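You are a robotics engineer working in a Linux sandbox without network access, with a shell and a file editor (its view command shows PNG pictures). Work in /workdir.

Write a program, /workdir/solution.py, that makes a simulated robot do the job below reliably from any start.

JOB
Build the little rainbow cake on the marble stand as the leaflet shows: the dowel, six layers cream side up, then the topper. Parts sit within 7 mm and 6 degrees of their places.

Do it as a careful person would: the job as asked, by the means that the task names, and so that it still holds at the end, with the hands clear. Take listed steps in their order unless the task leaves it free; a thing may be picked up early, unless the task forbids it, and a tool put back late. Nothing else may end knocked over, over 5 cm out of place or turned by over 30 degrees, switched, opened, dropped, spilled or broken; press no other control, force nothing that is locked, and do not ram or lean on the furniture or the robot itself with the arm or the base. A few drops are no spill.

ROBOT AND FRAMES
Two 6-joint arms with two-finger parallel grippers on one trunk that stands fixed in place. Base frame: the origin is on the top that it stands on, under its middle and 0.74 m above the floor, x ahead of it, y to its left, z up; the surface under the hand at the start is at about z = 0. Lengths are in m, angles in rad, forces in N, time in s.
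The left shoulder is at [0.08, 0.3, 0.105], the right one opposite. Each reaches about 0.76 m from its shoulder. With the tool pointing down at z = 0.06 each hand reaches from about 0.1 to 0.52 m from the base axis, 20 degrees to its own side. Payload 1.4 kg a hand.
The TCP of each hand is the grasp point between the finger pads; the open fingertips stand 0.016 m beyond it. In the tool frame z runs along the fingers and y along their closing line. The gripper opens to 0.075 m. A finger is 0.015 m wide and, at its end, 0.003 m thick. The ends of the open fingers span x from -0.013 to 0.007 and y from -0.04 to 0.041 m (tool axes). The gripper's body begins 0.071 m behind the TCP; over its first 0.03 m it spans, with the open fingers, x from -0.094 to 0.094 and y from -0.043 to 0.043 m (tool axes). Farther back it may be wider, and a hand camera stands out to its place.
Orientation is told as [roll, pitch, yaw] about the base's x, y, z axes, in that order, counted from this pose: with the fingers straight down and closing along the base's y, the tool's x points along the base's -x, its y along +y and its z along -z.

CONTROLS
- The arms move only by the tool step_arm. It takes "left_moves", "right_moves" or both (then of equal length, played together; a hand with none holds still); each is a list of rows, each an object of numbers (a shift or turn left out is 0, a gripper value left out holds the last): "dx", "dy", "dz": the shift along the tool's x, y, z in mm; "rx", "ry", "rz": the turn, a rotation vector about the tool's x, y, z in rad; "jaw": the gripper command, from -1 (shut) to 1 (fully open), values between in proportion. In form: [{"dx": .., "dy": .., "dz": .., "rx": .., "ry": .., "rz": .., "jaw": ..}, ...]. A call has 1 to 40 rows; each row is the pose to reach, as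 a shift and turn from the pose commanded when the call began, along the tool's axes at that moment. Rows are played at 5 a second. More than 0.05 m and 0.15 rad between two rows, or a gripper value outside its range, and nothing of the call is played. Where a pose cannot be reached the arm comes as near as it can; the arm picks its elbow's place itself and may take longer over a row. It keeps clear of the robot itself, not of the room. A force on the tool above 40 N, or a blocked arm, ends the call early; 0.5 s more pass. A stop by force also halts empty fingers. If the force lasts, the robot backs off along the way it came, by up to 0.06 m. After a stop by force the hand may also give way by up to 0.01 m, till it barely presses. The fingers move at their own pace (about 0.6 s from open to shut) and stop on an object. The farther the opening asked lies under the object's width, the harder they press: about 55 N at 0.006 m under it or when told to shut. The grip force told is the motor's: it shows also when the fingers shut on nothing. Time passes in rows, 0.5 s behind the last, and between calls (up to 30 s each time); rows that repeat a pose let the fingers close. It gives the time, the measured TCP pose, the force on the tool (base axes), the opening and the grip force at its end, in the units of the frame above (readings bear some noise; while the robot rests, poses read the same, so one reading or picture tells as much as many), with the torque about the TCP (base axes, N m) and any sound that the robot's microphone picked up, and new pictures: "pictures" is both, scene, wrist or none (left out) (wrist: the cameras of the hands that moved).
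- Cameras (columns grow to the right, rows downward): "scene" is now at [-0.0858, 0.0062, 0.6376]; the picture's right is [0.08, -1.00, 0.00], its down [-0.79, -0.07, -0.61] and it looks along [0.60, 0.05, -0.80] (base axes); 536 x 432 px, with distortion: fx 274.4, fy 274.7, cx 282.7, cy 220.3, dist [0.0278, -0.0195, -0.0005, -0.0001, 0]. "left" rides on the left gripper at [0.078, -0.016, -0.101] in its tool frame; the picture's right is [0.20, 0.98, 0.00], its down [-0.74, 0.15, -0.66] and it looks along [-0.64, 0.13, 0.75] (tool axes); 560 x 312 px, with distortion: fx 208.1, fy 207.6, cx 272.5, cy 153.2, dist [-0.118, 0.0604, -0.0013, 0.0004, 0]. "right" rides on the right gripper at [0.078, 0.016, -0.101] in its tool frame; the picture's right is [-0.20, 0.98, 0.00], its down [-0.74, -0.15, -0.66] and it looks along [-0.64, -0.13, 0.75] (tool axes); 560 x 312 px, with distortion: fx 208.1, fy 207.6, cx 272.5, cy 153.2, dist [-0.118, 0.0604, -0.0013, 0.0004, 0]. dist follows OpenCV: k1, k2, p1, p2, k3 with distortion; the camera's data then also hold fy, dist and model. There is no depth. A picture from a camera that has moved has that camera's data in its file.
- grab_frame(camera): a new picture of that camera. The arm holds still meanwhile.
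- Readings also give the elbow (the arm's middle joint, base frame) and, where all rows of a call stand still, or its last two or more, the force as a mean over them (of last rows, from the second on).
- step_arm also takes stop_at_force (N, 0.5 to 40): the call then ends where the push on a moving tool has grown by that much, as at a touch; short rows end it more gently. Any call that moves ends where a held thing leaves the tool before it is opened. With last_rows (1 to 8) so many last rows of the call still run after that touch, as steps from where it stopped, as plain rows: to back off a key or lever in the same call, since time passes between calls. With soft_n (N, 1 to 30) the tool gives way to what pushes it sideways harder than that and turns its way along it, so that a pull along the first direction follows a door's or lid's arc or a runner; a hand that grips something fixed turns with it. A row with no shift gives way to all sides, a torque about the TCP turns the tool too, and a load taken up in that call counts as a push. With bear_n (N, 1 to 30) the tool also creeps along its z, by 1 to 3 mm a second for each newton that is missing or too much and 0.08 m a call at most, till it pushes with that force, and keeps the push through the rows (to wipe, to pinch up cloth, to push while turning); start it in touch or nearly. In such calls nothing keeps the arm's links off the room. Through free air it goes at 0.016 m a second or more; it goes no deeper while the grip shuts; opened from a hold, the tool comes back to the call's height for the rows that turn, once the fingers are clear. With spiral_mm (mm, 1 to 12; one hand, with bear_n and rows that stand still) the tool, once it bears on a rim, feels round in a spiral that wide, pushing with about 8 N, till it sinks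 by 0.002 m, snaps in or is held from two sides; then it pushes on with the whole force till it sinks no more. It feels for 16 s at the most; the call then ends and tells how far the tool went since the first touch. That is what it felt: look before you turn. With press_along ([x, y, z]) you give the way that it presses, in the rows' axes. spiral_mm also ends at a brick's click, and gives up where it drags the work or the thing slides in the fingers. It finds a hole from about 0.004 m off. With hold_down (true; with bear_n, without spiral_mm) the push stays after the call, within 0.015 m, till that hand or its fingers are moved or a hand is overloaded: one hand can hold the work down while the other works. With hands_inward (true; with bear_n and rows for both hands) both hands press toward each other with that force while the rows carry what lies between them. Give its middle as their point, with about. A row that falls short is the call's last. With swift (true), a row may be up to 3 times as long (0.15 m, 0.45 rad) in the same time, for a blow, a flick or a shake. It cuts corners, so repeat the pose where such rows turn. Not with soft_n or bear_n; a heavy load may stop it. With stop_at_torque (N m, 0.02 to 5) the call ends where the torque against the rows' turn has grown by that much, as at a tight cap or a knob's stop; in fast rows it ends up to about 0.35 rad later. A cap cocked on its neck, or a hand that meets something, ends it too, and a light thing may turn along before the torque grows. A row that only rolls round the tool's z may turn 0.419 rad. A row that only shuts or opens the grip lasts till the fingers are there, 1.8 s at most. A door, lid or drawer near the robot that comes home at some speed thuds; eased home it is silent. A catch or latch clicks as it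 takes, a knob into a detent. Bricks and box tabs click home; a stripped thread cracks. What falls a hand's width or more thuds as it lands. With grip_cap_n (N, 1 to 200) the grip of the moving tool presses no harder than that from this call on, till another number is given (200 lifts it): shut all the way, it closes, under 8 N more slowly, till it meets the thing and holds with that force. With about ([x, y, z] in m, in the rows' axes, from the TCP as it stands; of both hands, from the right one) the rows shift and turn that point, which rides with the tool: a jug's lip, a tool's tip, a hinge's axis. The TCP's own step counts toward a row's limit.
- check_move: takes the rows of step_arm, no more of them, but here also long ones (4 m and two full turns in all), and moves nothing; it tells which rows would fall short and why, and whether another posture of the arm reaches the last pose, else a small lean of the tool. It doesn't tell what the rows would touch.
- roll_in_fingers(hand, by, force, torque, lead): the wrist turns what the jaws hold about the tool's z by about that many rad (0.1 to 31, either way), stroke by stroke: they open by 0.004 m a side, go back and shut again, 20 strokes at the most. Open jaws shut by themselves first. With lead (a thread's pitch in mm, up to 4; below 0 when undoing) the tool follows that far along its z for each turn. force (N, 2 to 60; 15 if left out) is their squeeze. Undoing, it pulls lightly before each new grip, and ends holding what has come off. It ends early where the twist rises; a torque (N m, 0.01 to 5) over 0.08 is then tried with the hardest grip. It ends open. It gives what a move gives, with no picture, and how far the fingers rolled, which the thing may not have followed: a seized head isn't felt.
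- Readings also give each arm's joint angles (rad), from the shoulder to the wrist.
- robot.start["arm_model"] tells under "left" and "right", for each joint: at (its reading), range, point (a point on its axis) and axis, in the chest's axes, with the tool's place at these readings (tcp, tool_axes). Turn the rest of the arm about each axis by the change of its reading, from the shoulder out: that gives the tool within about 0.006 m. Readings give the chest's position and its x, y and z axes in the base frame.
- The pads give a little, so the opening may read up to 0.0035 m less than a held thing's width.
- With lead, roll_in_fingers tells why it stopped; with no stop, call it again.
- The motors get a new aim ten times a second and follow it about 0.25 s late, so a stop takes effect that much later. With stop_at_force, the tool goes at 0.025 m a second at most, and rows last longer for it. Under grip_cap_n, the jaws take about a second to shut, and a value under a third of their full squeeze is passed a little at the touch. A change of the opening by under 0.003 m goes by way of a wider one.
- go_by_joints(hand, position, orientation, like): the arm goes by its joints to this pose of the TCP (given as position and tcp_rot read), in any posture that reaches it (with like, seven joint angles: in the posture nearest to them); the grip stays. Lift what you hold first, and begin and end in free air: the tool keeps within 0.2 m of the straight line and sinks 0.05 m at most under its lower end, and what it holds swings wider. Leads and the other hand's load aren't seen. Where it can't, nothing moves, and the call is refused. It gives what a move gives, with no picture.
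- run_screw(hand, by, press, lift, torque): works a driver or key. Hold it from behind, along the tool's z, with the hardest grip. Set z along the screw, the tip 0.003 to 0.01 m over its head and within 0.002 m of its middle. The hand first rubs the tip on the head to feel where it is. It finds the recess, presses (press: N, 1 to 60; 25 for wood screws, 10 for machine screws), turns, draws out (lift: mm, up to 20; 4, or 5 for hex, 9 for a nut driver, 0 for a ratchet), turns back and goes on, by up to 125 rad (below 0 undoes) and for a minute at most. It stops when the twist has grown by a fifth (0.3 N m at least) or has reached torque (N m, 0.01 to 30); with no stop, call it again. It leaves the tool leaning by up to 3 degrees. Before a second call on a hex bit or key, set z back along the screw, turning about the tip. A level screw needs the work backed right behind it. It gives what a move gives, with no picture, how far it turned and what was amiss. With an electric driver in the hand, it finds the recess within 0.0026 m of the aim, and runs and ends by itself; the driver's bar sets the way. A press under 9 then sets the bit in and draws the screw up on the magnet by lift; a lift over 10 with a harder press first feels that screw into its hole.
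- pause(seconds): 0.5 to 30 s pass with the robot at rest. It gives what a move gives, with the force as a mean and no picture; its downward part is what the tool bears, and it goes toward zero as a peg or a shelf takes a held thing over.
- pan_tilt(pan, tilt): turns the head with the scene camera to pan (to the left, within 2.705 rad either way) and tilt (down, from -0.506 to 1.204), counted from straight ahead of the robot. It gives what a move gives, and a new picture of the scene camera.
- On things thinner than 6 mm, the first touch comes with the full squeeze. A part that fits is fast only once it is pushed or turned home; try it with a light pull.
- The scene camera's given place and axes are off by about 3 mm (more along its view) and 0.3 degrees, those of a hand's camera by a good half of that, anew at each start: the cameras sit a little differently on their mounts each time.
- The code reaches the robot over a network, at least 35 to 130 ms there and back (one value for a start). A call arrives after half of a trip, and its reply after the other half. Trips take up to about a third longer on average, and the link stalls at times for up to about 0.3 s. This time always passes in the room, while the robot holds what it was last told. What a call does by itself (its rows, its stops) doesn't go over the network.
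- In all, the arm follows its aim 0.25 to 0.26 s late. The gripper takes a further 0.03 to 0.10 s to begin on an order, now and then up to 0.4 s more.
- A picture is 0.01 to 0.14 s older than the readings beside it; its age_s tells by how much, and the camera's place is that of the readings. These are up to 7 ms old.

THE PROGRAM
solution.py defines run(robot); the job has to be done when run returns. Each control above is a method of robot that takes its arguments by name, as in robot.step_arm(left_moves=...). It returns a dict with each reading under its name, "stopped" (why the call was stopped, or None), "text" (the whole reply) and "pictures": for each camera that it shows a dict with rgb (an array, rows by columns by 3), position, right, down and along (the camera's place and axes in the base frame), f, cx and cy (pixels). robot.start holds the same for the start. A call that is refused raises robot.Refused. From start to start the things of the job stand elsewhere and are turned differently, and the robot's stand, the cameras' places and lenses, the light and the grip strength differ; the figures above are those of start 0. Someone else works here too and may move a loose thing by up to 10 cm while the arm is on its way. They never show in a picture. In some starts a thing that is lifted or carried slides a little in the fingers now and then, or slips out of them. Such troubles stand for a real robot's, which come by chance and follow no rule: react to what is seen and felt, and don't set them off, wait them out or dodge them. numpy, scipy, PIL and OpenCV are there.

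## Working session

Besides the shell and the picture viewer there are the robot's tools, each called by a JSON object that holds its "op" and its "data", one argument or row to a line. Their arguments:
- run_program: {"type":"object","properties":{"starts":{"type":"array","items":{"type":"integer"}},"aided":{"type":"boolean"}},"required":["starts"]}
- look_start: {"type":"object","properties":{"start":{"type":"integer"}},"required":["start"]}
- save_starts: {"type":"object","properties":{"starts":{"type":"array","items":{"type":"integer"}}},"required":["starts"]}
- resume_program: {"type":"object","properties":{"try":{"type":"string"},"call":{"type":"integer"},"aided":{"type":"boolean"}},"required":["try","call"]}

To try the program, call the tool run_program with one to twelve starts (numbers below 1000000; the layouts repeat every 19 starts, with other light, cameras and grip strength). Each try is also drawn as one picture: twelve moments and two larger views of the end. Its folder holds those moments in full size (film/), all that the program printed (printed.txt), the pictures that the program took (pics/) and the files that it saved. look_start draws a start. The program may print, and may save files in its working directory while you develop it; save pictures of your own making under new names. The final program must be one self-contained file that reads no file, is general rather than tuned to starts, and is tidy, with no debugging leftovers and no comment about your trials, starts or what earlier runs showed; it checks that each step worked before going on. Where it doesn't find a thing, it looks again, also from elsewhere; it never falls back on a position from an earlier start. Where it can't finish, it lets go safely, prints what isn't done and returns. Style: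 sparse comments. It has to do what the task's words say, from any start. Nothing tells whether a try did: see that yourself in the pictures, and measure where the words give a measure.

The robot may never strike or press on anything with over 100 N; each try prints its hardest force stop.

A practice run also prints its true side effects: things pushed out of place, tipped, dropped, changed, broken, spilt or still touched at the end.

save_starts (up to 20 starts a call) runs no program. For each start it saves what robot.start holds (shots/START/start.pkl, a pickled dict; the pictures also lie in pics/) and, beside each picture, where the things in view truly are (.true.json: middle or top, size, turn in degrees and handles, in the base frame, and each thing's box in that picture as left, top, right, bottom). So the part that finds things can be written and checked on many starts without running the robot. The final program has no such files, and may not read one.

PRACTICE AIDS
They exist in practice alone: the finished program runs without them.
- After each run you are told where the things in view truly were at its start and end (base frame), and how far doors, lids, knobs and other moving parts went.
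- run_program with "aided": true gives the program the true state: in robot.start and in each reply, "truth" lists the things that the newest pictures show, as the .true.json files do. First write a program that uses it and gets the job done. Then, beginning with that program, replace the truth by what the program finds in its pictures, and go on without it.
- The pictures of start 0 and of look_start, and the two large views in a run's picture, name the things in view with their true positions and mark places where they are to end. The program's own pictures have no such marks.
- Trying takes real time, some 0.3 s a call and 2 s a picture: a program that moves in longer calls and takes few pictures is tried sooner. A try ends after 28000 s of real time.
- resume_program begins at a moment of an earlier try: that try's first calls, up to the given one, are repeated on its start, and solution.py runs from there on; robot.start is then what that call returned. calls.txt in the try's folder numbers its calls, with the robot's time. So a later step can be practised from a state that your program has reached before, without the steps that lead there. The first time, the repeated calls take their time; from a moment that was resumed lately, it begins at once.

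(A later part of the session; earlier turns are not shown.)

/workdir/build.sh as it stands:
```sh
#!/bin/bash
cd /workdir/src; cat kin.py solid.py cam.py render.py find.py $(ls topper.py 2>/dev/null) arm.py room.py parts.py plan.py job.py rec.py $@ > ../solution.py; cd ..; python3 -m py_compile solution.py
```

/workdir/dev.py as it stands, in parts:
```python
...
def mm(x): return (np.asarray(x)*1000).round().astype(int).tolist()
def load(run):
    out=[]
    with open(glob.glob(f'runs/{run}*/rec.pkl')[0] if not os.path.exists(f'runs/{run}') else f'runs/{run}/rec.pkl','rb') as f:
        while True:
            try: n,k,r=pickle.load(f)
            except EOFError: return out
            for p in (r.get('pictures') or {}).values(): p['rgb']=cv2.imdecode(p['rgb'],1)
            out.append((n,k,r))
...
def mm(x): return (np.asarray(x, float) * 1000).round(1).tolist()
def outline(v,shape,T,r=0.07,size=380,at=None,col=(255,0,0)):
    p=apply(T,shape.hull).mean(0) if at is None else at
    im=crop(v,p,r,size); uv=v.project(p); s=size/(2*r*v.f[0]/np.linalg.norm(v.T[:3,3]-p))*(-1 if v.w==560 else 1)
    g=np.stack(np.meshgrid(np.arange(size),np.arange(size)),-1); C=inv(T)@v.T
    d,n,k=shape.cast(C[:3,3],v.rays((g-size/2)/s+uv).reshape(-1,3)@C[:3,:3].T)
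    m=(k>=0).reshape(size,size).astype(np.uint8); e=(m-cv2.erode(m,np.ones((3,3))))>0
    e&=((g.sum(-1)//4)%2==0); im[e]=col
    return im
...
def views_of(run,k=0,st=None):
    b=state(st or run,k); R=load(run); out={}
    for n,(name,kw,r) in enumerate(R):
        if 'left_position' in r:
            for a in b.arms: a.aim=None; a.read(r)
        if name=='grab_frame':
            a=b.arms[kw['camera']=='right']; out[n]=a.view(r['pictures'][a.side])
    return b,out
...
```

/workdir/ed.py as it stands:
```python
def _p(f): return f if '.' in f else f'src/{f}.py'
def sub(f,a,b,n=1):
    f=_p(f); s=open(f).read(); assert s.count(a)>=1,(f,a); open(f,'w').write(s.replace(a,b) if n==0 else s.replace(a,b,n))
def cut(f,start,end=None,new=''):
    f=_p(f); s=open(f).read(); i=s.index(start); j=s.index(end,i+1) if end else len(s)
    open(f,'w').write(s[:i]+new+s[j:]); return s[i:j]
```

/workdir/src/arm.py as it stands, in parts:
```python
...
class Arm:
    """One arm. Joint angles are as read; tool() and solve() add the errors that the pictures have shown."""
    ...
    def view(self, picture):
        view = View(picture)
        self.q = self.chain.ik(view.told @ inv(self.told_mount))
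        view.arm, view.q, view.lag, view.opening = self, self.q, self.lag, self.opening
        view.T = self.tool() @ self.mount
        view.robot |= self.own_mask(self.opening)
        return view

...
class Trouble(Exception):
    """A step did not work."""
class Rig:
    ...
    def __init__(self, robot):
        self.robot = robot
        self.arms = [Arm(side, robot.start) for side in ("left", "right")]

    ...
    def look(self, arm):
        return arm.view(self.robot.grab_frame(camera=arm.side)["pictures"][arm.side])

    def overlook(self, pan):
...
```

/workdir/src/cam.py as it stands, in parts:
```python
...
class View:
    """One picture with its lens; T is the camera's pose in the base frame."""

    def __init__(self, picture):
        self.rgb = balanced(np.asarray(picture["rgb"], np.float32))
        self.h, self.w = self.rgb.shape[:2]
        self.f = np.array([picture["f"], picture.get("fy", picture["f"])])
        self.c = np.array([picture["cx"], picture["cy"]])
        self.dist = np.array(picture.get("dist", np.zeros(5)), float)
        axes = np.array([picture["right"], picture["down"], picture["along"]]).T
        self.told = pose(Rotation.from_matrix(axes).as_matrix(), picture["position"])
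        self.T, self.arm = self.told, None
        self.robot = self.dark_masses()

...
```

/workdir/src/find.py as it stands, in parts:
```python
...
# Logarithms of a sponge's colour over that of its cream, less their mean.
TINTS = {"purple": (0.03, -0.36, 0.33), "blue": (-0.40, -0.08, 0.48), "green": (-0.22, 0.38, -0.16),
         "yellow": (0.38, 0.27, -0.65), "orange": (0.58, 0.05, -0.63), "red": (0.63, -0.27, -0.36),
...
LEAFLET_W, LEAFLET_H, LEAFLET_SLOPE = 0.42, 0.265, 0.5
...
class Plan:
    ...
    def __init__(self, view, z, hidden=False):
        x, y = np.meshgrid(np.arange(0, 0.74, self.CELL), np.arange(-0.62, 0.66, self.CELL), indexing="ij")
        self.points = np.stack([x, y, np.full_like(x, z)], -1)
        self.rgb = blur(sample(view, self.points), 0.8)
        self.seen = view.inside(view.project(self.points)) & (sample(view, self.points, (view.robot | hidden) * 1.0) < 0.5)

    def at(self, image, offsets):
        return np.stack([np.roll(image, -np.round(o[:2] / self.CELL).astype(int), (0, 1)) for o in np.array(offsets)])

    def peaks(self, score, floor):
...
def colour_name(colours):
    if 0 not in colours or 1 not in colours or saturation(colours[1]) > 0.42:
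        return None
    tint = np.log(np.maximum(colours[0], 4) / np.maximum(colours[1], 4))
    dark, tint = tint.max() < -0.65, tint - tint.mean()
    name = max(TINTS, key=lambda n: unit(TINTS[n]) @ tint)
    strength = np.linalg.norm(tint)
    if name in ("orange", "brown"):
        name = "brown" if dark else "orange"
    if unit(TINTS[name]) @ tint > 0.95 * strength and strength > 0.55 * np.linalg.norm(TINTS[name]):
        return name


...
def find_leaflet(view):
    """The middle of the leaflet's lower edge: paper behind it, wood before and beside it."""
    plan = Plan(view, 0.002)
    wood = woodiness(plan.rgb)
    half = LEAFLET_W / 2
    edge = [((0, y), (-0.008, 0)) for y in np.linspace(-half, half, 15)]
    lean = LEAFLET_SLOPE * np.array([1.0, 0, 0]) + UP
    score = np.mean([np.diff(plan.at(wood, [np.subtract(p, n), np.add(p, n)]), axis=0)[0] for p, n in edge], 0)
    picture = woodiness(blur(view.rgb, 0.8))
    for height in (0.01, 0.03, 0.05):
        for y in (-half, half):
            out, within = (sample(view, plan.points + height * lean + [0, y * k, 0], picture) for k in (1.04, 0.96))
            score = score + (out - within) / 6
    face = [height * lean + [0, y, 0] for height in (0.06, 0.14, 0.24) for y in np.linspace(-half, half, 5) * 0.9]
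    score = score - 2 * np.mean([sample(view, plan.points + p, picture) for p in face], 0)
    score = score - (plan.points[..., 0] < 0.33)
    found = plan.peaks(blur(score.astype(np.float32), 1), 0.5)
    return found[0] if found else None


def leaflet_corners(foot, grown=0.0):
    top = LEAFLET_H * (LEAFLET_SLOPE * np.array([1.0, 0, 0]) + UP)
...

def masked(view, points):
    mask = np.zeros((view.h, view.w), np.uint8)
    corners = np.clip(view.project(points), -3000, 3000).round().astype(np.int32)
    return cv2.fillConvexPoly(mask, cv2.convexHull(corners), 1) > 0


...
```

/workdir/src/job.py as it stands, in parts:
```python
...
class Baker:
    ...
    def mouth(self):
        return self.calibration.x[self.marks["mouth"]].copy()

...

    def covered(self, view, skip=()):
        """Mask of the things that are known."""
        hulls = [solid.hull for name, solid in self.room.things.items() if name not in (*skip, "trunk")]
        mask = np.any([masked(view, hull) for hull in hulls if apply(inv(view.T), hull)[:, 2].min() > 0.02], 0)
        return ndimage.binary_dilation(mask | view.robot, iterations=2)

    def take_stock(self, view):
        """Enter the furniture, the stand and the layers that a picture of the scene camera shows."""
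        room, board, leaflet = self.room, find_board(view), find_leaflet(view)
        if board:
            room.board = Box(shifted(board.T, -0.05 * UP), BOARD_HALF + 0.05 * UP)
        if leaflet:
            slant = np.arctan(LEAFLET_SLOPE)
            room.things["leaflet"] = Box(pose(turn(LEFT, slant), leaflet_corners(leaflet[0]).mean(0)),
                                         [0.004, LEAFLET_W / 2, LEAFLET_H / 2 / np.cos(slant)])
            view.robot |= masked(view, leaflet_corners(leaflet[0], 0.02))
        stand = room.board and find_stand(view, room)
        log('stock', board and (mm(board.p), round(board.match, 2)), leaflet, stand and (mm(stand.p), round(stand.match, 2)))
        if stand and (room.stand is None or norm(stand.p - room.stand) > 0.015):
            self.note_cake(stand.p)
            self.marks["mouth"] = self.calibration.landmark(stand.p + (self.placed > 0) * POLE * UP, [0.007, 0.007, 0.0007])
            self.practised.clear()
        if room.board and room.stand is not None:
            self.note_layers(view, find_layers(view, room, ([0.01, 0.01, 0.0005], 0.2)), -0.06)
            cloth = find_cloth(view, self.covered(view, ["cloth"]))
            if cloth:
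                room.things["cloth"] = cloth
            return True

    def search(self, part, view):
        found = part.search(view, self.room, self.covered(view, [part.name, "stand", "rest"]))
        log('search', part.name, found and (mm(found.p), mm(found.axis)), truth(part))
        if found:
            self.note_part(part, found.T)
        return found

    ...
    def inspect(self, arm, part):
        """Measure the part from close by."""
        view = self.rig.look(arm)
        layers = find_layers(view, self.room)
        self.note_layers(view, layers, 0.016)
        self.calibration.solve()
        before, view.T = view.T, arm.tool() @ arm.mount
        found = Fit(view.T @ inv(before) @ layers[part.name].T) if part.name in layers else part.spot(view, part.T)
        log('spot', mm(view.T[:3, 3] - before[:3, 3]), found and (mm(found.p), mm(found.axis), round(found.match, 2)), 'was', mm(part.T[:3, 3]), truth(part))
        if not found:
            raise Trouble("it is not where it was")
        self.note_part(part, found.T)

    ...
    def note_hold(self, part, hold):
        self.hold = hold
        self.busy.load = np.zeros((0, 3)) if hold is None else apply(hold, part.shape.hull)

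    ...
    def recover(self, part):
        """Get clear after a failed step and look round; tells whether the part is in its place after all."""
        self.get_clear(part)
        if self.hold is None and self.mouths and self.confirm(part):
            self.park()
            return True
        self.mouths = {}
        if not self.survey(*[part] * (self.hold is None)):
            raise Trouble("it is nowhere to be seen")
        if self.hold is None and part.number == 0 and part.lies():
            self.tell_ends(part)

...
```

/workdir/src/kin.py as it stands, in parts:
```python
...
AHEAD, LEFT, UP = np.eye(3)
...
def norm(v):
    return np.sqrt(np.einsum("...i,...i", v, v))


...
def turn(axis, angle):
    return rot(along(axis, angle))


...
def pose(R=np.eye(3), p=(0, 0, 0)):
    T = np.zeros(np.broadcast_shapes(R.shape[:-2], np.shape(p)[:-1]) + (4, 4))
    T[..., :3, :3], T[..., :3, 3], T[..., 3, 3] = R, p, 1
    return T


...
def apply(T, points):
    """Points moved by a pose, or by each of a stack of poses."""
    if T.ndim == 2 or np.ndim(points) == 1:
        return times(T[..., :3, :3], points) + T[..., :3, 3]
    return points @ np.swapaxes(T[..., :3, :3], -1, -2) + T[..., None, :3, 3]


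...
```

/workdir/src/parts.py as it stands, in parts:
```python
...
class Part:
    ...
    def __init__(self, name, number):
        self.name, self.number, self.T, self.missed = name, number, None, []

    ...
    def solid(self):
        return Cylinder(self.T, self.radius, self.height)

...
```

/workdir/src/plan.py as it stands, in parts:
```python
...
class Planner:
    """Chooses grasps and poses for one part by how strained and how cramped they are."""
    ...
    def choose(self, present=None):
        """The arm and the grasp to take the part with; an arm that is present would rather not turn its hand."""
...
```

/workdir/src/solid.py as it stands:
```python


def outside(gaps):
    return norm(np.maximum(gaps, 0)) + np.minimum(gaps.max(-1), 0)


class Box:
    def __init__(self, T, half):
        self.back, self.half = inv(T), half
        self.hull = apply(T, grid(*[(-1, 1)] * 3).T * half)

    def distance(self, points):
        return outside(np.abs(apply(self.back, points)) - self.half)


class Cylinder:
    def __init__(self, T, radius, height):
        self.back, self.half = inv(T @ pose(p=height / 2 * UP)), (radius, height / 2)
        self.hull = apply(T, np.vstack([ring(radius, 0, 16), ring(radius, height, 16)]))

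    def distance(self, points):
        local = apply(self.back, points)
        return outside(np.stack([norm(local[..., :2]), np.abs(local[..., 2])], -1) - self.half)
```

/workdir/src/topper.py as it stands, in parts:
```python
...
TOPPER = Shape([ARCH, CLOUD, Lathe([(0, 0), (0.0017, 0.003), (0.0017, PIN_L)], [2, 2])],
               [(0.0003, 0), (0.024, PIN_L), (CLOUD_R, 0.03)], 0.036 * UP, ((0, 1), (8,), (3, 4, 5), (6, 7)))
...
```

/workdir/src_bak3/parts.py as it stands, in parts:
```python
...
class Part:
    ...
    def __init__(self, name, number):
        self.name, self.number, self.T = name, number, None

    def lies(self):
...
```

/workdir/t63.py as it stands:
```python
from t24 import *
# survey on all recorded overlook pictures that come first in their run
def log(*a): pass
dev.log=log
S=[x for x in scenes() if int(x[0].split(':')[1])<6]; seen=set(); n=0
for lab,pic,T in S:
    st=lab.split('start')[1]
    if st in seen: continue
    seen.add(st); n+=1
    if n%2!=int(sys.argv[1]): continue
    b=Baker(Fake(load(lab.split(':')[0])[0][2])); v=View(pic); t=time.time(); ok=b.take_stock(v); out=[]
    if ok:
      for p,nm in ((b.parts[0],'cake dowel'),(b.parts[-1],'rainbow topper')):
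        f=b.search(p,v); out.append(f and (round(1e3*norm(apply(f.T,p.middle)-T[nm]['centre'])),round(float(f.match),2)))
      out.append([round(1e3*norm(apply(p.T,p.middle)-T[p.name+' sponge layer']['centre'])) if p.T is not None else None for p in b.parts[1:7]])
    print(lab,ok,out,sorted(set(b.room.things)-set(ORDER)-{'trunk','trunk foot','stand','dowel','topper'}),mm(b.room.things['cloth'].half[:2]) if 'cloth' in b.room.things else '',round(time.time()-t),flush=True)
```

```bash
cd /workdir && python3 - <<'E'
from ed import *
sub('find','(-0.22, 0.38, -0.16)','(-0.18, 0.39, -0.21)')
sub('find','> 0.95 * strength','> 0.94 * strength')
sub('solid','''        return outside(np.abs(apply(self.back, points)) - self.half)
''','''        return outside(np.abs(apply(self.back, points)) - self.half)

    def hides(self, eye, points):
        """Whether the lines of sight to the points pass through the face at -x, or close by it."""
        eye, points = apply(self.back, eye), apply(self.back, points)
        share = (eye[0] + self.half[0]) / (eye[0] - points[..., :1] + 1e-9)
        return ((np.abs(share - 0.5) < 0.5) & (np.abs(eye + share * (points - eye)) - 0.01 < self.half)).all(-1)
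''')
sub('cam','''        self.T, self.arm = self.told, None
''','''        self.T, self.arm, self.screen = self.told, None, None
''')
sub('cam','''    """One picture with its lens; T is the camera's pose in the base frame."""''','''    """One picture with its lens; T is the camera's pose in the base frame. Nothing is sought behind the screen."""''')
sub('find','''(view.robot | hidden) * 1.0) < 0.5)

    def at(''','''(view.robot | hidden) * 1.0) < 0.5)
        if view.screen:
            self.seen &= ~view.screen.hides(view.T[:3, 3], self.points)

    def at(''')
sub('job','''            view.robot |= masked(view, leaflet_corners(leaflet[0], 0.02))
''','''        view.screen = self.rig.screen = room.things.get("leaflet")
''')
sub('job','(*skip, "trunk")','(*skip, "trunk", "leaflet")')
sub('arm','''        self.robot = robot
''','''        self.robot, self.screen = robot, None
''')
sub('arm','''        return arm.view(self.robot.grab_frame(camera=arm.side)["pictures"][arm.side])
''','''        view = arm.view(self.robot.grab_frame(camera=arm.side)["pictures"][arm.side])
        view.screen = self.screen
        return view
''')
cut('job','''        if leaflet:
''','''        view.screen''','''        if leaflet:
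            room.things["leaflet"] = leaflet
''')
sub('find','''    """The middle of the leaflet's lower edge: paper behind it, wood before and beside it."""''','''    """A solid for the leaflet, found by its lower edge: paper behind it, wood before and beside it."""''')
cut('find','''    return found[0] if found else None


def leaflet_corners''','''def masked''','''    R, middle = turn(LEFT, np.arctan(LEAFLET_SLOPE)), LEAFLET_H / 2 * lean
    return found and Box(pose(R, found[0][0] + middle), [0.004, half, norm(middle)])


''')
sub('find','lean = LEAFLET_SLOPE * np.array([1.0, 0, 0]) + UP','lean = LEAFLET_SLOPE * AHEAD + UP')
sub('job',"round(board.match, 2)), leaflet, stand","round(board.match, 2)), leaflet and mm(leaflet.hull.mean(0)), stand")
E
python3 t63.py 0 > o0.txt 2>&1 & python3 t63.py 1 > o1.txt 2>&1; wait; sort o0.txt o1.txt | diff - base63.txt | sed "s/\['brown', 'cloth', 'leaflet', 'pink', 'rest'\]/all/" | head -30
cat > t66.py <<'E'
from t24 import *
b,V=views_of('025_start26',7); R=load('025_start26'); p=b.parts[-1]; print(b.placed)
for a in b.arms:
    f=Arm(a.side,R[0][2]); a.base,a.shoulder=f.base,f.shoulder
b.note_hold(p,None); ims=[]
for n in (182,183,184,186,188,190):
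    v=V.get(n) or View(R[n][2]['pictures']['scene'])
    if n<185: b.take_stock(v)
    v.screen=b.rig.screen; print(n); f=b.search(p,v)
    if f:
        ims.append(outline(v,TOPPER,f.T,size=300)); o=Planner(b.room,p,b.mouth()).choose(); print(o.cost,o.arm and (o.arm.side,p.lean[o.index],p.grips[o.index]))
cv2.imwrite('v/a.png',np.hstack(ims)[...,::-1])
E
python3 t66.py | cut -c1-150
```

```text
9,10c9,10
< 021_start20:3 True [(9, 0.94), (4, 286.41), [2, 6, 4, 3, 3, 4]] all [121.4, 61.7] 6
< 021_start22:3 True [(8, 0.9), (8, 263.82), [5, 4, 5, 7, 5, 5]] all [108.3, 76.0] 6
---
> 021_start20:3 True [(9, 0.94), (3, 293.76), [2, 6, 4, 3, 3, 4]] all [121.4, 61.7] 6
> 021_start22:3 True [(8, 0.9), (8, 263.82), [5, 4, 5, 8, 5, 5]] all [108.3, 76.0] 6
12c12
< 021_start38:3 True [(4, 0.89), (6, 251.93), [4, 2, 5, 4, 4, 3]] all [93.2, 59.6] 6
---
> 021_start38:3 True [(4, 0.89), (6, 253.88), [4, 2, 5, 4, 4, 3]] all [93.2, 59.6] 6
14c14
< 025_start26:3 True [(7, 0.93), (5, 244.41), [5, 5, 7, 5, 5, 4]] all [121.1, 61.0] 6
---
> 025_start26:3 True [(7, 0.93), (5, 244.41), [5, 5, 6, 5, 5, 4]] all [121.1, 61.0] 6
17c17
< 025_start29:3 True [(5, 0.95), (8, 145.9), [5, 5, 7, 5, 4, 4]] all [92.9, 60.6] 6
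---
> 025_start29:3 True [(5, 0.95), (8, 145.9), [5, 5, 8, 5, 4, 4]] all [92.9, 60.6] 6
20c20
< 025_start33:3 True [(12, 0.72), (3, 121.31), [4, 6, 8, 8, 4, 3]] all [128.5, 82.5] 6
---
> 025_start33:3 True [(12, 0.72), (3, 121.31), [4, 6, None, 8, 4, 3]] all [128.5, 82.5] 6
22,23c22,23
< 025_start36:3 True [(15, 0.93), (10, 226.99), [6, 3, 11, 3, 6, 7]] all [129.4, 84.5] 6
< 025_start37:3 True [(9, 0.95), (7, 288.77), [11, 10, 12, 7, 10, 14]] all [128.5, 84.2] 6
---
> 025_start36:3 True [(15, 0.93), (10, 226.99), [6, 3, 12, 3, 6, 7]] all [129.4, 84.5] 6
> 025_start37:3 True [(9, 0.95), (7, 288.77), [11, 10, 12, 7, 10, 12]] all [128.5, 84.2] 6
7
[0] stock ([340.0, 60.0, 4.0], np.float32(0.76)) [588.8, 342.5, 134.5] ([332.5, 57.5, 42.0], np.float32(0.73))
182
[0] topper guess None
[0] search topper None 
[0] stock ([342.5, 57.5, 4.0], np.float32(0.69)) [591.2, 337.5, 134.5] ([340.0, 55.0, 42.0], np.float32(0.73))
183
[0] topper guess None
[0] search topper None 
[0] stock ([335.0, 60.0, 4.0], np.float32(0.74)) [583.8, 345.0, 134.5] ([332.5, 57.5, 42.0], np.float32(0.74))
184
[0] topper guess ([496.4, 418.6, 1.1], 144)
[0] search topper ([490.7, 415.1, 6.8], [347.3, -601.6, 719.3]) 
2.0227900165916433 ('left', np.float64(0.9948376736367679), np.float64(0.0056))
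186
[0] topper guess None
[0] search topper None 
188
[0] topper guess ([509.6, 422.5, -3.2], 177)
[0] search topper ([490.9, 411.7, 7.0], [347.3, -601.6, 719.3]) 
2.079973672022155 ('left', np.float64(0.9948376736367679), np.float64(0.0056))
190
[0] topper guess None
[0] search topper None 
```

View /workdir/v/a.png

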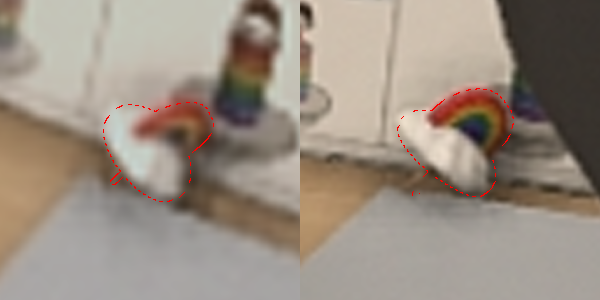

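```bash
cd /workdir && python3 - <<'E'
from ed import *
sub('parts','self.name, self.number, self.T, self.missed = name, number, None, []','self.name, self.number, self.T = name, number, None\n        self.missed, self.empty = [], []')
sub('job','''    def covered(self, view, skip=()):
        """Mask of the things that are known."""
        hulls = [solid.hull for name, solid in self.room.things.items() if name not in (*skip, "trunk", "leaflet")]
''','''    def covered(self, view, skip, more=()):
        """Mask of the things that are known."""
        hulls = [*more, *(solid.hull for name, solid in self.room.things.items() if name not in (*skip, "trunk", "leaflet"))]
''')
sub('job','''    def search(self, part, view):
        found = part.search(view, self.room, self.covered(view, [part.name, "stand", "rest"]))''','''    def search(self, part, view):
        """Of the places that have proved empty, only the last one gets a second look."""
        found = part.search(view, self.room, self.covered(view, [part.name, "stand", "rest"], part.empty[:-1]))''')
sub('job','''        if not found:
            raise Trouble("it is not where it was")
''','''        part.empty = [] if found else [*part.empty, part.solid().hull]
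        if not found:
            raise Trouble("it is not where it was")
''')
sub('job','''            raise Trouble("it is nowhere to be seen")''','''            part.empty = []
            raise Trouble("it is nowhere to be seen")''')
E
./build.sh
```

```text
(no output)
```

{"op": "run_program", "data": {
  "starts": [33,28,26,30,35,25,19,24,21,23],
  "aided": true
}}

```text
start 33: the program ran to its end; ended at 714 s after 272 calls; force stops 0; side effects: none; picture: runs/028_start33/film.png
truly, at the start (base frame, m): marble cake stand middle [0.246, -0.05, 0.025], turned -27.0 degrees; cake dowel middle [0.441, -0.201, 0.074], turned -89.0 degrees; purple sponge layer middle [0.4, 0.24, 0.017], turned 124.0 degrees; blue sponge layer middle [0.455, -0.357, 0.016], turned -79.0 degrees; green sponge layer middle [0.436, 0.039, 0.016], turned 124.0 degrees; yellow sponge layer middle [0.149, -0.231, 0.013], turned 10.0 degrees; orange sponge layer middle [0.555, -0.04, 0.008], turned 21.0 degrees; red sponge layer middle [0.217, 0.157, 0.017], turned -107.0 degrees; rainbow topper middle [0.549, -0.213, 0.02], turned -76.0 degrees; pink sponge layer middle [0.342, -0.302, 0.016], turned -89.0 degrees; dowel rest middle [0.441, -0.231, 0.023], turned -89.0 degrees; brown sponge layer middle [0.247, -0.303, 0.016], turned -89.0 degrees; tea towel middle [0.285, 0.447, 0.021], its own corners [[0.403, 0.466, 0.001], [0.276, 0.52, 0.001], [0.218, 0.379, 0.001], [0.245, 0.336, 0.0]], 22% lying open; rainbow cake leaflet middle [0.618, 0.231, 0.133], turned -91.0 degrees; grey backdrop board middle [0.329, -0.032, 0.004], turned -89.0 degrees
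truly, at the end (base frame, m): marble cake stand middle [0.246, -0.05, 0.025], turned -27.0 degrees; purple sponge layer middle [0.246, -0.05, 0.05], turned 59.0 degrees; blue sponge layer middle [0.246, -0.05, 0.066], turned -33.0 degrees; green sponge layer middle [0.247, -0.051, 0.082], turned 102.0 degrees; yellow sponge layer middle [0.248, -0.052, 0.098], turned 53.0 degrees; orange sponge layer middle [0.249, -0.053, 0.114], turned 18.0 degrees; red sponge layer middle [0.25, -0.053, 0.13], turned -82.0 degrees; rainbow topper middle [0.249, -0.053, 0.148], turned -51.0 degrees; tea towel middle [0.284, 0.447, 0.021], its own corners [[0.403, 0.466, 0.001], [0.276, 0.52, 0.001], [0.217, 0.379, 0.001], [0.245, 0.336, 0.0]], 22% lying open; brown sponge layer middle [0.247, -0.303, 0.016], turned -89.0 degrees; pink sponge layer middle [0.342, -0.302, 0.016], turned -89.0 degrees; dowel rest middle [0.441, -0.23, 0.023], turned -90.0 degrees; rainbow cake leaflet middle [0.618, 0.231, 0.133], turned -91.0 degrees; grey backdrop board middle [0.329, -0.032, 0.004], turned -89.0 degrees
topper: the fingers do not get round it
The cake is built.

start 28: the program ran to its end; ended at 463 s after 227 calls; force stops 0; side effects: none; picture: runs/028_start28/film.png
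truly, at the start (base frame, m): marble cake stand middle [0.284, -0.048, 0.025], turned 15.0 degrees; cake dowel middle [0.442, -0.243, 0.074], turned -90.0 degrees; purple sponge layer middle [0.24, 0.23, 0.016], turned -178.0 degrees; blue sponge layer middle [0.156, -0.229, 0.013], turned -161.0 degrees; green sponge layer middle [0.354, 0.23, 0.016], turned 51.0 degrees; yellow sponge layer middle [0.328, -0.242, 0.016], turned 116.0 degrees; orange sponge layer middle [0.222, 0.128, 0.016], turned 158.0 degrees; red sponge layer middle [0.462, -0.031, 0.016], turned -97.0 degrees; rainbow topper middle [0.54, -0.098, 0.023], turned -58.0 degrees; dowel rest middle [0.442, -0.272, 0.023], turned -91.0 degrees; pink sponge layer middle [0.341, -0.341, 0.016], turned -91.0 degrees; brown sponge layer middle [0.246, -0.341, 0.016], turned -91.0 degrees; tea towel middle [0.286, 0.447, 0.022], its own corners [[0.403, 0.466, 0.001], [0.276, 0.52, 0.001], [0.218, 0.379, 0.001], [0.245, 0.336, 0.001]], 22% lying open; rainbow cake leaflet middle [0.634, 0.254, 0.133], turned -90.0 degrees; grey backdrop board middle [0.333, -0.071, 0.004], turned -91.0 degrees
truly, at the end (base frame, m): marble cake stand middle [0.284, -0.048, 0.025], turned 15.0 degrees; purple sponge layer middle [0.284, -0.048, 0.05], turned 84.0 degrees; blue sponge layer middle [0.283, -0.049, 0.066], turned 134.0 degrees; green sponge layer middle [0.283, -0.049, 0.082], turned -6.0 degrees; yellow sponge layer middle [0.284, -0.05, 0.098], turned 155.0 degrees; orange sponge layer middle [0.284, -0.05, 0.114], turned 174.0 degrees; red sponge layer middle [0.285, -0.05, 0.13], turned -106.0 degrees; rainbow topper middle [0.284, -0.05, 0.147], turned -64.0 degrees; tea towel middle [0.286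, 0.447, 0.022], its own corners [[0.403, 0.466, 0.001], [0.276, 0.52, 0.001], [0.218, 0.379, 0.001], [0.245, 0.336, 0.001]], 22% lying open; brown sponge layer middle [0.246, -0.341, 0.016], turned -91.0 degrees; pink sponge layer middle [0.341, -0.341, 0.016], turned -91.0 degrees; dowel rest middle [0.442, -0.273, 0.023], turned -91.0 degrees; grey backdrop board middle [0.333, -0.071, 0.004], turned -91.0 degrees; rainbow cake leaflet middle [0.634, 0.254, 0.133], turned -90.0 degrees
The cake is built.

start 26: the program ran to its end; ended at 409 s after 209 calls; force stops 0; side effects: none; picture: runs/028_start26/film.png
truly, at the start (base frame, m): marble cake stand middle [0.336, 0.055, 0.025], turned -89.0 degrees; cake dowel middle [0.448, -0.114, 0.074], turned -89.0 degrees; purple sponge layer middle [0.232, 0.302, 0.016], turned -38.0 degrees; blue sponge layer middle [0.37, 0.203, 0.016], turned 86.0 degrees; green sponge layer middle [0.458, 0.381, 0.016], turned -64.0 degrees; yellow sponge layer middle [0.208, -0.097, 0.016], turned 104.0 degrees; orange sponge layer middle [0.202, 0.13, 0.016], turned 102.0 degrees; red sponge layer middle [0.504, 0.027, 0.014], turned -103.0 degrees; rainbow topper middle [0.39, -0.093, 0.039], turned 131.0 degrees; pink sponge layer middle [0.349, -0.215, 0.016], turned -89.0 degrees; dowel rest middle [0.448, -0.144, 0.023], turned -89.0 degrees; brown sponge layer middle [0.254, -0.216, 0.016], turned -89.0 degrees; rainbow cake leaflet middle [0.615, 0.345, 0.133], turned -90.0 degrees; grey backdrop board middle [0.336, 0.055, 0.004], turned -89.0 degrees; tea towel middle [0.285, 0.547, 0.022], its own corners [[0.403, 0.566, 0.001], [0.276, 0.62, 0.001], [0.218, 0.479, 0.001], [0.244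, 0.437, 0.001]], 22% lying open
truly, at the end (base frame, m): marble cake stand middle [0.336, 0.055, 0.025], turned -89.0 degrees; cake dowel middle [0.336, 0.056, 0.078], turned -60.0 degrees; purple sponge layer middle [0.337, 0.056, 0.05], turned -34.0 degrees; blue sponge layer middle [0.337, 0.056, 0.066], turned 56.0 degrees; green sponge layer middle [0.337, 0.057, 0.082], turned -114.0 degrees; yellow sponge layer middle [0.337, 0.058, 0.098], turned 124.0 degrees; orange sponge layer middle [0.337, 0.058, 0.114], turned 82.0 degrees; red sponge layer middle [0.337, 0.059, 0.13], turned -106.0 degrees; rainbow topper middle [0.337, 0.058, 0.147], turned 113.0 degrees; tea towel middle [0.285, 0.547, 0.022], its own corners [[0.403, 0.566, 0.001], [0.276, 0.62, 0.001], [0.218, 0.479, 0.001], [0.244, 0.437, 0.001]], 22% lying open; brown sponge layer middle [0.254, -0.216, 0.016], turned -89.0 degrees; pink sponge layer middle [0.349, -0.215, 0.016], turned -89.0 degrees; rainbow cake leaflet middle [0.615, 0.345, 0.133], turned -90.0 degrees; dowel rest middle [0.449, -0.144, 0.023], turned -90.0 degrees; grey backdrop board middle [0.336, 0.055, 0.004], turned -89.0 degrees
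blue: there is no way to grasp it
The cake is built.

start 30: the program ran to its end; ended at 577 s after 264 calls; force stops 0; side effects: none; picture: runs/028_start30/film.png
truly, at the start (base frame, m): marble cake stand middle [0.237, -0.067, 0.025], turned 117.0 degrees; cake dowel middle [0.4, -0.215, 0.074], turned -90.0 degrees; purple sponge layer middle [0.218, 0.237, 0.016], turned 23.0 degrees; blue sponge layer middle [0.501, -0.09, 0.008], turned -104.0 degrees; green sponge layer middle [0.351, 0.211, 0.016], turned -48.0 degrees; yellow sponge layer middle [0.409, 0.025, 0.016], turned -121.0 degrees; orange sponge layer middle [0.354, 0.117, 0.016], turned -159.0 degrees; red sponge layer middle [0.188, 0.107, 0.016], turned 131.0 degrees; rainbow topper middle [0.495, -0.288, 0.02], turned -39.0 degrees; dowel rest middle [0.4, -0.245, 0.023], turned -90.0 degrees; pink sponge layer middle [0.3, -0.315, 0.016], turned -90.0 degrees; rainbow cake leaflet middle [0.575, 0.217, 0.133], turned -92.0 degrees; brown sponge layer middle [0.205, -0.315, 0.016], turned -90.0 degrees; tea towel middle [0.236, 0.447, 0.022], its own corners [[0.353, 0.466, 0.001], [0.226, 0.52, 0.001], [0.168, 0.379, 0.001], [0.195, 0.337, 0.001]], 22% lying open; grey backdrop board middle [0.289, -0.045, 0.004], turned -90.0 degrees
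truly, at the end (base frame, m): marble cake stand middle [0.237, -0.067, 0.025], turned 117.0 degrees; purple sponge layer middle [0.237, -0.067, 0.05], turned -83.0 degrees; blue sponge layer middle [0.238, -0.067, 0.066], turned -61.0 degrees; green sponge layer middle [0.239, -0.066, 0.082], turned -92.0 degrees; yellow sponge layer middle [0.239, -0.066, 0.098], turned -147.0 degrees; orange sponge layer middle [0.24, -0.066, 0.114], turned 165.0 degrees; red sponge layer middle [0.242, -0.066, 0.13], turned 144.0 degrees; rainbow topper middle [0.241, -0.065, 0.147], turned -116.0 degrees; tea towel middle [0.236, 0.447, 0.022], its own corners [[0.353, 0.466, 0.001], [0.226, 0.52, 0.001], [0.168, 0.379, 0.001], [0.195, 0.337, 0.001]], 22% lying open; pink sponge layer middle [0.3, -0.315, 0.016], turned -90.0 degrees; brown sponge layer middle [0.205, -0.315, 0.016], turned -90.0 degrees; dowel rest middle [0.4, -0.245, 0.023], turned -90.0 degrees; rainbow cake leaflet middle [0.575, 0.217, 0.133], turned -92.0 degrees; grey backdrop board middle [0.289, -0.045, 0.004], turned -90.0 degrees
The cake is built.

start 35: the program ran to its end; ended at 426 s after 203 calls; force stops 0; side effects: none; picture: runs/028_start35/film.png
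truly, at the start (base frame, m): marble cake stand middle [0.341, -0.13, 0.025], turned -90.0 degrees; cake dowel middle [0.451, -0.3, 0.074], turned -90.0 degrees; purple sponge layer middle [0.251, 0.179, 0.017], turned 12.0 degrees; blue sponge layer middle [0.339, -0.263, 0.016], turned -32.0 degrees; green sponge layer middle [0.362, 0.061, 0.017], turned -178.0 degrees; yellow sponge layer middle [0.192, -0.159, 0.016], turned -75.0 degrees; orange sponge layer middle [0.209, -0.014, 0.017], turned -21.0 degrees; red sponge layer middle [0.444, 0.045, 0.017], turned 38.0 degrees; rainbow topper middle [0.554, -0.164, 0.023], turned 70.0 degrees; dowel rest middle [0.451, -0.33, 0.023], turned -90.0 degrees; tea towel middle [0.285, 0.347, 0.021], its own corners [[0.403, 0.366, 0.001], [0.276, 0.42, 0.001], [0.218, 0.279, 0.001], [0.245, 0.236, 0.0]], 22% lying open; pink sponge layer middle [0.351, -0.4, 0.016], turned -90.0 degrees; brown sponge layer middle [0.256, -0.4, 0.016], turned -90.0 degrees; grey backdrop board middle [0.341, -0.13, 0.004], turned -90.0 degrees; rainbow cake leaflet middle [0.623, 0.158, 0.133], turned -90.0 degrees
truly, at the end (base frame, m): marble cake stand middle [0.341, -0.13, 0.025], turned -90.0 degrees; purple sponge layer middle [0.341, -0.13, 0.05], turned -28.0 degrees; blue sponge layer middle [0.341, -0.13, 0.066], turned -52.0 degrees; green sponge layer middle [0.34, -0.13, 0.082], turned 161.0 degrees; yellow sponge layer middle [0.34, -0.13, 0.098], turned -68.0 degrees; orange sponge layer middle [0.339, -0.131, 0.114], turned -52.0 degrees; red sponge layer middle [0.339, -0.13, 0.13], turned 23.0 degrees; rainbow topper middle [0.34, -0.13, 0.148], turned 96.0 degrees; brown sponge layer middle [0.256, -0.4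, 0.016], turned -90.0 degrees; pink sponge layer middle [0.351, -0.4, 0.016], turned -90.0 degrees; tea towel middle [0.283, 0.346, 0.021], its own corners [[0.403, 0.366, 0.001], [0.276, 0.42, 0.001], [0.217, 0.279, 0.001], [0.245, 0.236, 0.0]], 22% lying open; dowel rest middle [0.45, -0.33, 0.023], turned -90.0 degrees; grey backdrop board middle [0.341, -0.13, 0.004], turned -90.0 degrees; rainbow cake leaflet middle [0.623, 0.158, 0.133], turned -90.0 degrees
The cake is built.

start 25: the program ran to its end; ended at 397 s after 198 calls; force stops 0; side effects: none; picture: runs/028_start25/film.png
truly, at the start (base frame, m): marble cake stand middle [0.263, 0.092, 0.025], turned -32.0 degrees; cake dowel middle [0.451, -0.1, 0.074], turned -90.0 degrees; purple sponge layer middle [0.463, 0.303, 0.017], turned -75.0 degrees; blue sponge layer middle [0.378, -0.115, 0.016], turned -16.0 degrees; green sponge layer middle [0.342, 0.246, 0.017], turned 106.0 degrees; yellow sponge layer middle [0.195, -0.084, 0.016], turned -122.0 degrees; orange sponge layer middle [0.51, 0.026, 0.014], turned 170.0 degrees; red sponge layer middle [0.246, 0.341, 0.017], turned 106.0 degrees; rainbow topper middle [0.523, -0.092, 0.023], turned -91.0 degrees; pink sponge layer middle [0.351, -0.2, 0.016], turned -90.0 degrees; dowel rest middle [0.451, -0.13, 0.023], turned -90.0 degrees; brown sponge layer middle [0.256, -0.2, 0.016], turned -90.0 degrees; rainbow cake leaflet middle [0.616, 0.31, 0.133], turned -90.0 degrees; grey backdrop board middle [0.341, 0.07, 0.004], turned -90.0 degrees; tea towel middle [0.285, 0.547, 0.021], its own corners [[0.403, 0.566, 0.001], [0.276, 0.62, 0.001], [0.217, 0.479, 0.001], [0.245, 0.436, 0.0]], 22% lying open
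truly, at the end (base frame, m): marble cake stand middle [0.263, 0.092, 0.025], turned -32.0 degrees; purple sponge layer middle [0.262, 0.092, 0.05], turned -113.0 degrees; blue sponge layer middle [0.263, 0.093, 0.066], turned 31.0 degrees; green sponge layer middle [0.263, 0.094, 0.082], turned 76.0 degrees; yellow sponge layer middle [0.262, 0.094, 0.098], turned -104.0 degrees; orange sponge layer middle [0.263, 0.094, 0.114], turned 140.0 degrees; red sponge layer middle [0.262, 0.095, 0.13], turned 12.0 degrees; rainbow topper middle [0.262, 0.093, 0.148], turned -66.0 degrees; tea towel middle [0.283, 0.546, 0.02], its own corners [[0.403, 0.566, 0.001], [0.276, 0.62, 0.001], [0.216, 0.479, 0.001], [0.245, 0.436, 0.0]], 22% lying open; brown sponge layer middle [0.256, -0.2, 0.016], turned -90.0 degrees; pink sponge layer middle [0.351, -0.2, 0.016], turned -90.0 degrees; rainbow cake leaflet middle [0.616, 0.31, 0.133], turned -90.0 degrees; dowel rest middle [0.451, -0.13, 0.023], turned -90.0 degrees; grey backdrop board middle [0.341, 0.07, 0.004], turned -90.0 degrees
The cake is built.

start 19: the program ran to its end; ended at 540 s after 249 calls; force stops 0; side effects: none; picture: runs/028_start19/film.png
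truly, at the start (base frame, m): marble cake stand middle [0.294, 0.041, 0.025], turned -100.0 degrees; cake dowel middle [0.446, -0.109, 0.074], turned -91.0 degrees; purple sponge layer middle [0.266, 0.219, 0.017], turned 156.0 degrees; blue sponge layer middle [0.135, -0.118, 0.008], turned -152.0 degrees; green sponge layer middle [0.439, 0.355, 0.017], turned 75.0 degrees; yellow sponge layer middle [0.304, -0.122, 0.016], turned -165.0 degrees; orange sponge layer middle [0.251, 0.313, 0.017], turned 102.0 degrees; red sponge layer middle [0.401, 0.182, 0.016], turned -159.0 degrees; rainbow topper middle [0.521, 0.034, 0.023], turned 151.0 degrees; pink sponge layer middle [0.344, -0.207, 0.016], turned -91.0 degrees; dowel rest middle [0.445, -0.139, 0.023], turned -91.0 degrees; brown sponge layer middle [0.249, -0.206, 0.016], turned -91.0 degrees; rainbow cake leaflet middle [0.616, 0.31, 0.133], turned -90.0 degrees; grey backdrop board middle [0.338, 0.063, 0.004], turned -91.0 degrees; tea towel middle [0.285, 0.547, 0.021], its own corners [[0.403, 0.566, 0.001], [0.276, 0.62, 0.001], [0.217, 0.479, 0.001], [0.244, 0.436, 0.001]], 22% lying open
truly, at the end (base frame, m): marble cake stand middle [0.294, 0.041, 0.025], turned -100.0 degrees; purple sponge layer middle [0.293, 0.041, 0.05], turned 164.0 degrees; blue sponge layer middle [0.292, 0.04, 0.066], turned 108.0 degrees; green sponge layer middle [0.292, 0.041, 0.082], turned 2.0 degrees; yellow sponge layer middle [0.291, 0.04, 0.098], turned -148.0 degrees; orange sponge layer middle [0.29, 0.041, 0.114], turned 16.0 degrees; red sponge layer middle [0.29, 0.041, 0.13], turned 173.0 degrees; rainbow topper middle [0.29, 0.041, 0.148], turned -126.0 degrees; tea towel middle [0.284, 0.546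, 0.021], its own corners [[0.403, 0.566, 0.001], [0.276, 0.62, 0.001], [0.217, 0.479, 0.001], [0.244, 0.436, 0.0]], 22% lying open; brown sponge layer middle [0.249, -0.206, 0.016], turned -91.0 degrees; pink sponge layer middle [0.344, -0.207, 0.016], turned -91.0 degrees; rainbow cake leaflet middle [0.616, 0.31, 0.133], turned -90.0 degrees; dowel rest middle [0.446, -0.138, 0.023], turned -91.0 degrees; grey backdrop board middle [0.338, 0.063, 0.004], turned -91.0 degrees
topper: it does not stay in one place
topper: the fingers do not get round it
The cake is built.

start 24: the program ran to its end; ended at 392 s after 195 calls; force stops 0; side effects: none; picture: runs/028_start24/film.png
truly, at the start (base frame, m): marble cake stand middle [0.325, -0.034, 0.025], turned -91.0 degrees; cake dowel middle [0.432, -0.206, 0.074], turned -91.0 degrees; purple sponge layer middle [0.246, 0.241, 0.017], turned 17.0 degrees; blue sponge layer middle [0.196, 0.047, 0.016], turned -120.0 degrees; green sponge layer middle [0.403, 0.212, 0.017], turned 90.0 degrees; yellow sponge layer middle [0.143, -0.087, 0.013], turned 159.0 degrees; orange sponge layer middle [0.475, -0.129, 0.016], turned -14.0 degrees; red sponge layer middle [0.337, 0.109, 0.017], turned 108.0 degrees; rainbow topper middle [0.44, -0.326, 0.039], turned -81.0 degrees; dowel rest middle [0.431, -0.236, 0.023], turned -91.0 degrees; pink sponge layer middle [0.33, -0.304, 0.016], turned -91.0 degrees; brown sponge layer middle [0.235, -0.302, 0.016], turned -91.0 degrees; tea towel middle [0.285, 0.447, 0.021], its own corners [[0.403, 0.466, 0.001], [0.276, 0.52, 0.001], [0.217, 0.379, 0.001], [0.245, 0.336, 0.0]], 22% lying open; rainbow cake leaflet middle [0.608, 0.162, 0.133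], turned -91.0 degrees; grey backdrop board middle [0.325, -0.034, 0.004], turned -91.0 degrees
truly, at the end (base frame, m): marble cake stand middle [0.325, -0.034, 0.025], turned -91.0 degrees; purple sponge layer middle [0.325, -0.034, 0.05], turned -79.0 degrees; blue sponge layer middle [0.325, -0.035, 0.066], turned -111.0 degrees; green sponge layer middle [0.325, -0.036, 0.082], turned 52.0 degrees; yellow sponge layer middle [0.325, -0.036, 0.098], turned 81.0 degrees; orange sponge layer middle [0.326, -0.037, 0.114], turned -14.0 degrees; red sponge layer middle [0.326, -0.037, 0.13], turned 90.0 degrees; rainbow topper middle [0.326, -0.037, 0.148], turned 56.0 degrees; tea towel middle [0.284, 0.446, 0.021], its own corners [[0.403, 0.466, 0.001], [0.276, 0.52, 0.001], [0.217, 0.379, 0.001], [0.245, 0.336, 0.0]], 22% lying open; pink sponge layer middle [0.33, -0.304, 0.016], turned -91.0 degrees; brown sponge layer middle [0.235, -0.302, 0.016], turned -91.0 degrees; dowel rest middle [0.432, -0.238, 0.023], turned -91.0 degrees; grey backdrop board middle [0.325, -0.034, 0.004], turned -91.0 degrees; rainbow cake leaflet middle [0.608, 0.162, 0.133], turned -91.0 degrees
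The cake is built.

start 21: the program ran to its end; ended at 408 s after 211 calls; force stops 0; side effects: none; picture: runs/028_start21/film.png
truly, at the start (base frame, m): marble cake stand middle [0.341, 0.02, 0.025], turned -90.0 degrees; cake dowel middle [0.451, -0.15, 0.074], turned -90.0 degrees; purple sponge layer middle [0.256, 0.298, 0.017], turned 61.0 degrees; blue sponge layer middle [0.516, -0.016, 0.013], turned 122.0 degrees; green sponge layer middle [0.192, 0.098, 0.016], turned 162.0 degrees; yellow sponge layer middle [0.587, -0.161, 0.008], turned 108.0 degrees; orange sponge layer middle [0.195, 0.006, 0.016], turned 170.0 degrees; red sponge layer middle [0.342, 0.183, 0.017], turned -134.0 degrees; rainbow topper middle [0.391, -0.15, 0.039], turned -131.0 degrees; pink sponge layer middle [0.351, -0.25, 0.016], turned -90.0 degrees; dowel rest middle [0.451, -0.18, 0.023], turned -90.0 degrees; brown sponge layer middle [0.256, -0.25, 0.016], turned -90.0 degrees; rainbow cake leaflet middle [0.616, 0.26, 0.133], turned -90.0 degrees; tea towel middle [0.284, 0.496, 0.021], its own corners [[0.403, 0.516, 0.001], [0.276, 0.57, 0.001], [0.216, 0.429, 0.001], [0.245, 0.386, 0.0]], 22% lying open; grey backdrop board middle [0.341, 0.02, 0.004], turned -90.0 degrees
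truly, at the end (base frame, m): marble cake stand middle [0.341, 0.02, 0.025], turned -90.0 degrees; purple sponge layer middle [0.342, 0.02, 0.05], turned -30.0 degrees; blue sponge layer middle [0.342, 0.02, 0.066], turned 148.0 degrees; green sponge layer middle [0.343, 0.02, 0.082], turned 144.0 degrees; yellow sponge layer middle [0.344, 0.021, 0.098], turned 87.0 degrees; orange sponge layer middle [0.345, 0.02, 0.114], turned 152.0 degrees; red sponge layer middle [0.345, 0.02, 0.13], turned -158.0 degrees; rainbow topper middle [0.345, 0.02, 0.148], turned -119.0 degrees; tea towel middle [0.284, 0.496, 0.021], its own corners [[0.403, 0.516, 0.001], [0.276, 0.571, 0.001], [0.216, 0.428, 0.001], [0.245, 0.386, 0.0]], 22% lying open; brown sponge layer middle [0.256, -0.25, 0.016], turned -90.0 degrees; pink sponge layer middle [0.351, -0.25, 0.016], turned -90.0 degrees; dowel rest middle [0.451, -0.18, 0.023], turned -90.0 degrees; rainbow cake leaflet middle [0.616, 0.26, 0.133], turned -90.0 degrees; grey backdrop board middle [0.341, 0.02, 0.004], turned -90.0 degrees
The cake is built.

start 23: the program ran to its end; ended at 386 s after 197 calls; force stops 0; side effects: none; picture: runs/028_start23/film.png
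truly, at the start (base frame, m): marble cake stand middle [0.361, -0.033, 0.025], turned -105.0 degrees; cake dowel middle [0.451, -0.2, 0.074], turned -90.0 degrees; purple sponge layer middle [0.432, 0.207, 0.017], turned -88.0 degrees; blue sponge layer middle [0.196, -0.053, 0.016], turned 61.0 degrees; green sponge layer middle [0.245, 0.106, 0.017], turned -14.0 degrees; yellow sponge layer middle [0.191, -0.222, 0.016], turned -99.0 degrees; orange sponge layer middle [0.245, 0.232, 0.017], turned 65.0 degrees; red sponge layer middle [0.448, 0.129, 0.017], turned 17.0 degrees; rainbow topper middle [0.529, -0.177, 0.023], turned 176.0 degrees; pink sponge layer middle [0.351, -0.3, 0.016], turned -90.0 degrees; dowel rest middle [0.451, -0.23, 0.023], turned -90.0 degrees; brown sponge layer middle [0.256, -0.3, 0.016], turned -90.0 degrees; tea towel middle [0.285, 0.447, 0.021], its own corners [[0.403, 0.466, 0.001], [0.276, 0.52, 0.001], [0.217, 0.379, 0.001], [0.245, 0.336, 0.0]], 22% lying open; rainbow cake leaflet middle [0.623, 0.192, 0.133], turned -89.0 degrees; grey backdrop board middle [0.341, -0.03, 0.004], turned -90.0 degrees
truly, at the end (base frame, m): marble cake stand middle [0.361, -0.033, 0.025], turned -105.0 degrees; purple sponge layer middle [0.361, -0.033, 0.05], turned -104.0 degrees; blue sponge layer middle [0.362, -0.033, 0.066], turned 45.0 degrees; green sponge layer middle [0.362, -0.033, 0.082], turned -15.0 degrees; yellow sponge layer middle [0.362, -0.033, 0.098], turned -53.0 degrees; orange sponge layer middle [0.363, -0.034, 0.114], turned -30.0 degrees; red sponge layer middle [0.363, -0.034, 0.13], turned -7.0 degrees; rainbow topper middle [0.363, -0.033, 0.148], turned -128.0 degrees; tea towel middle [0.283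, 0.446, 0.02], its own corners [[0.403, 0.466, 0.001], [0.276, 0.52, 0.001], [0.217, 0.379, 0.001], [0.245, 0.336, 0.0]], 22% lying open; brown sponge layer middle [0.256, -0.3, 0.016], turned -90.0 degrees; pink sponge layer middle [0.351, -0.3, 0.016], turned -90.0 degrees; dowel rest middle [0.451, -0.23, 0.023], turned -90.0 degrees; rainbow cake leaflet middle [0.623, 0.192, 0.133], turned -89.0 degrees; grey backdrop board middle [0.341, -0.03, 0.004], turned -90.0 degrees
The cake is built.
```

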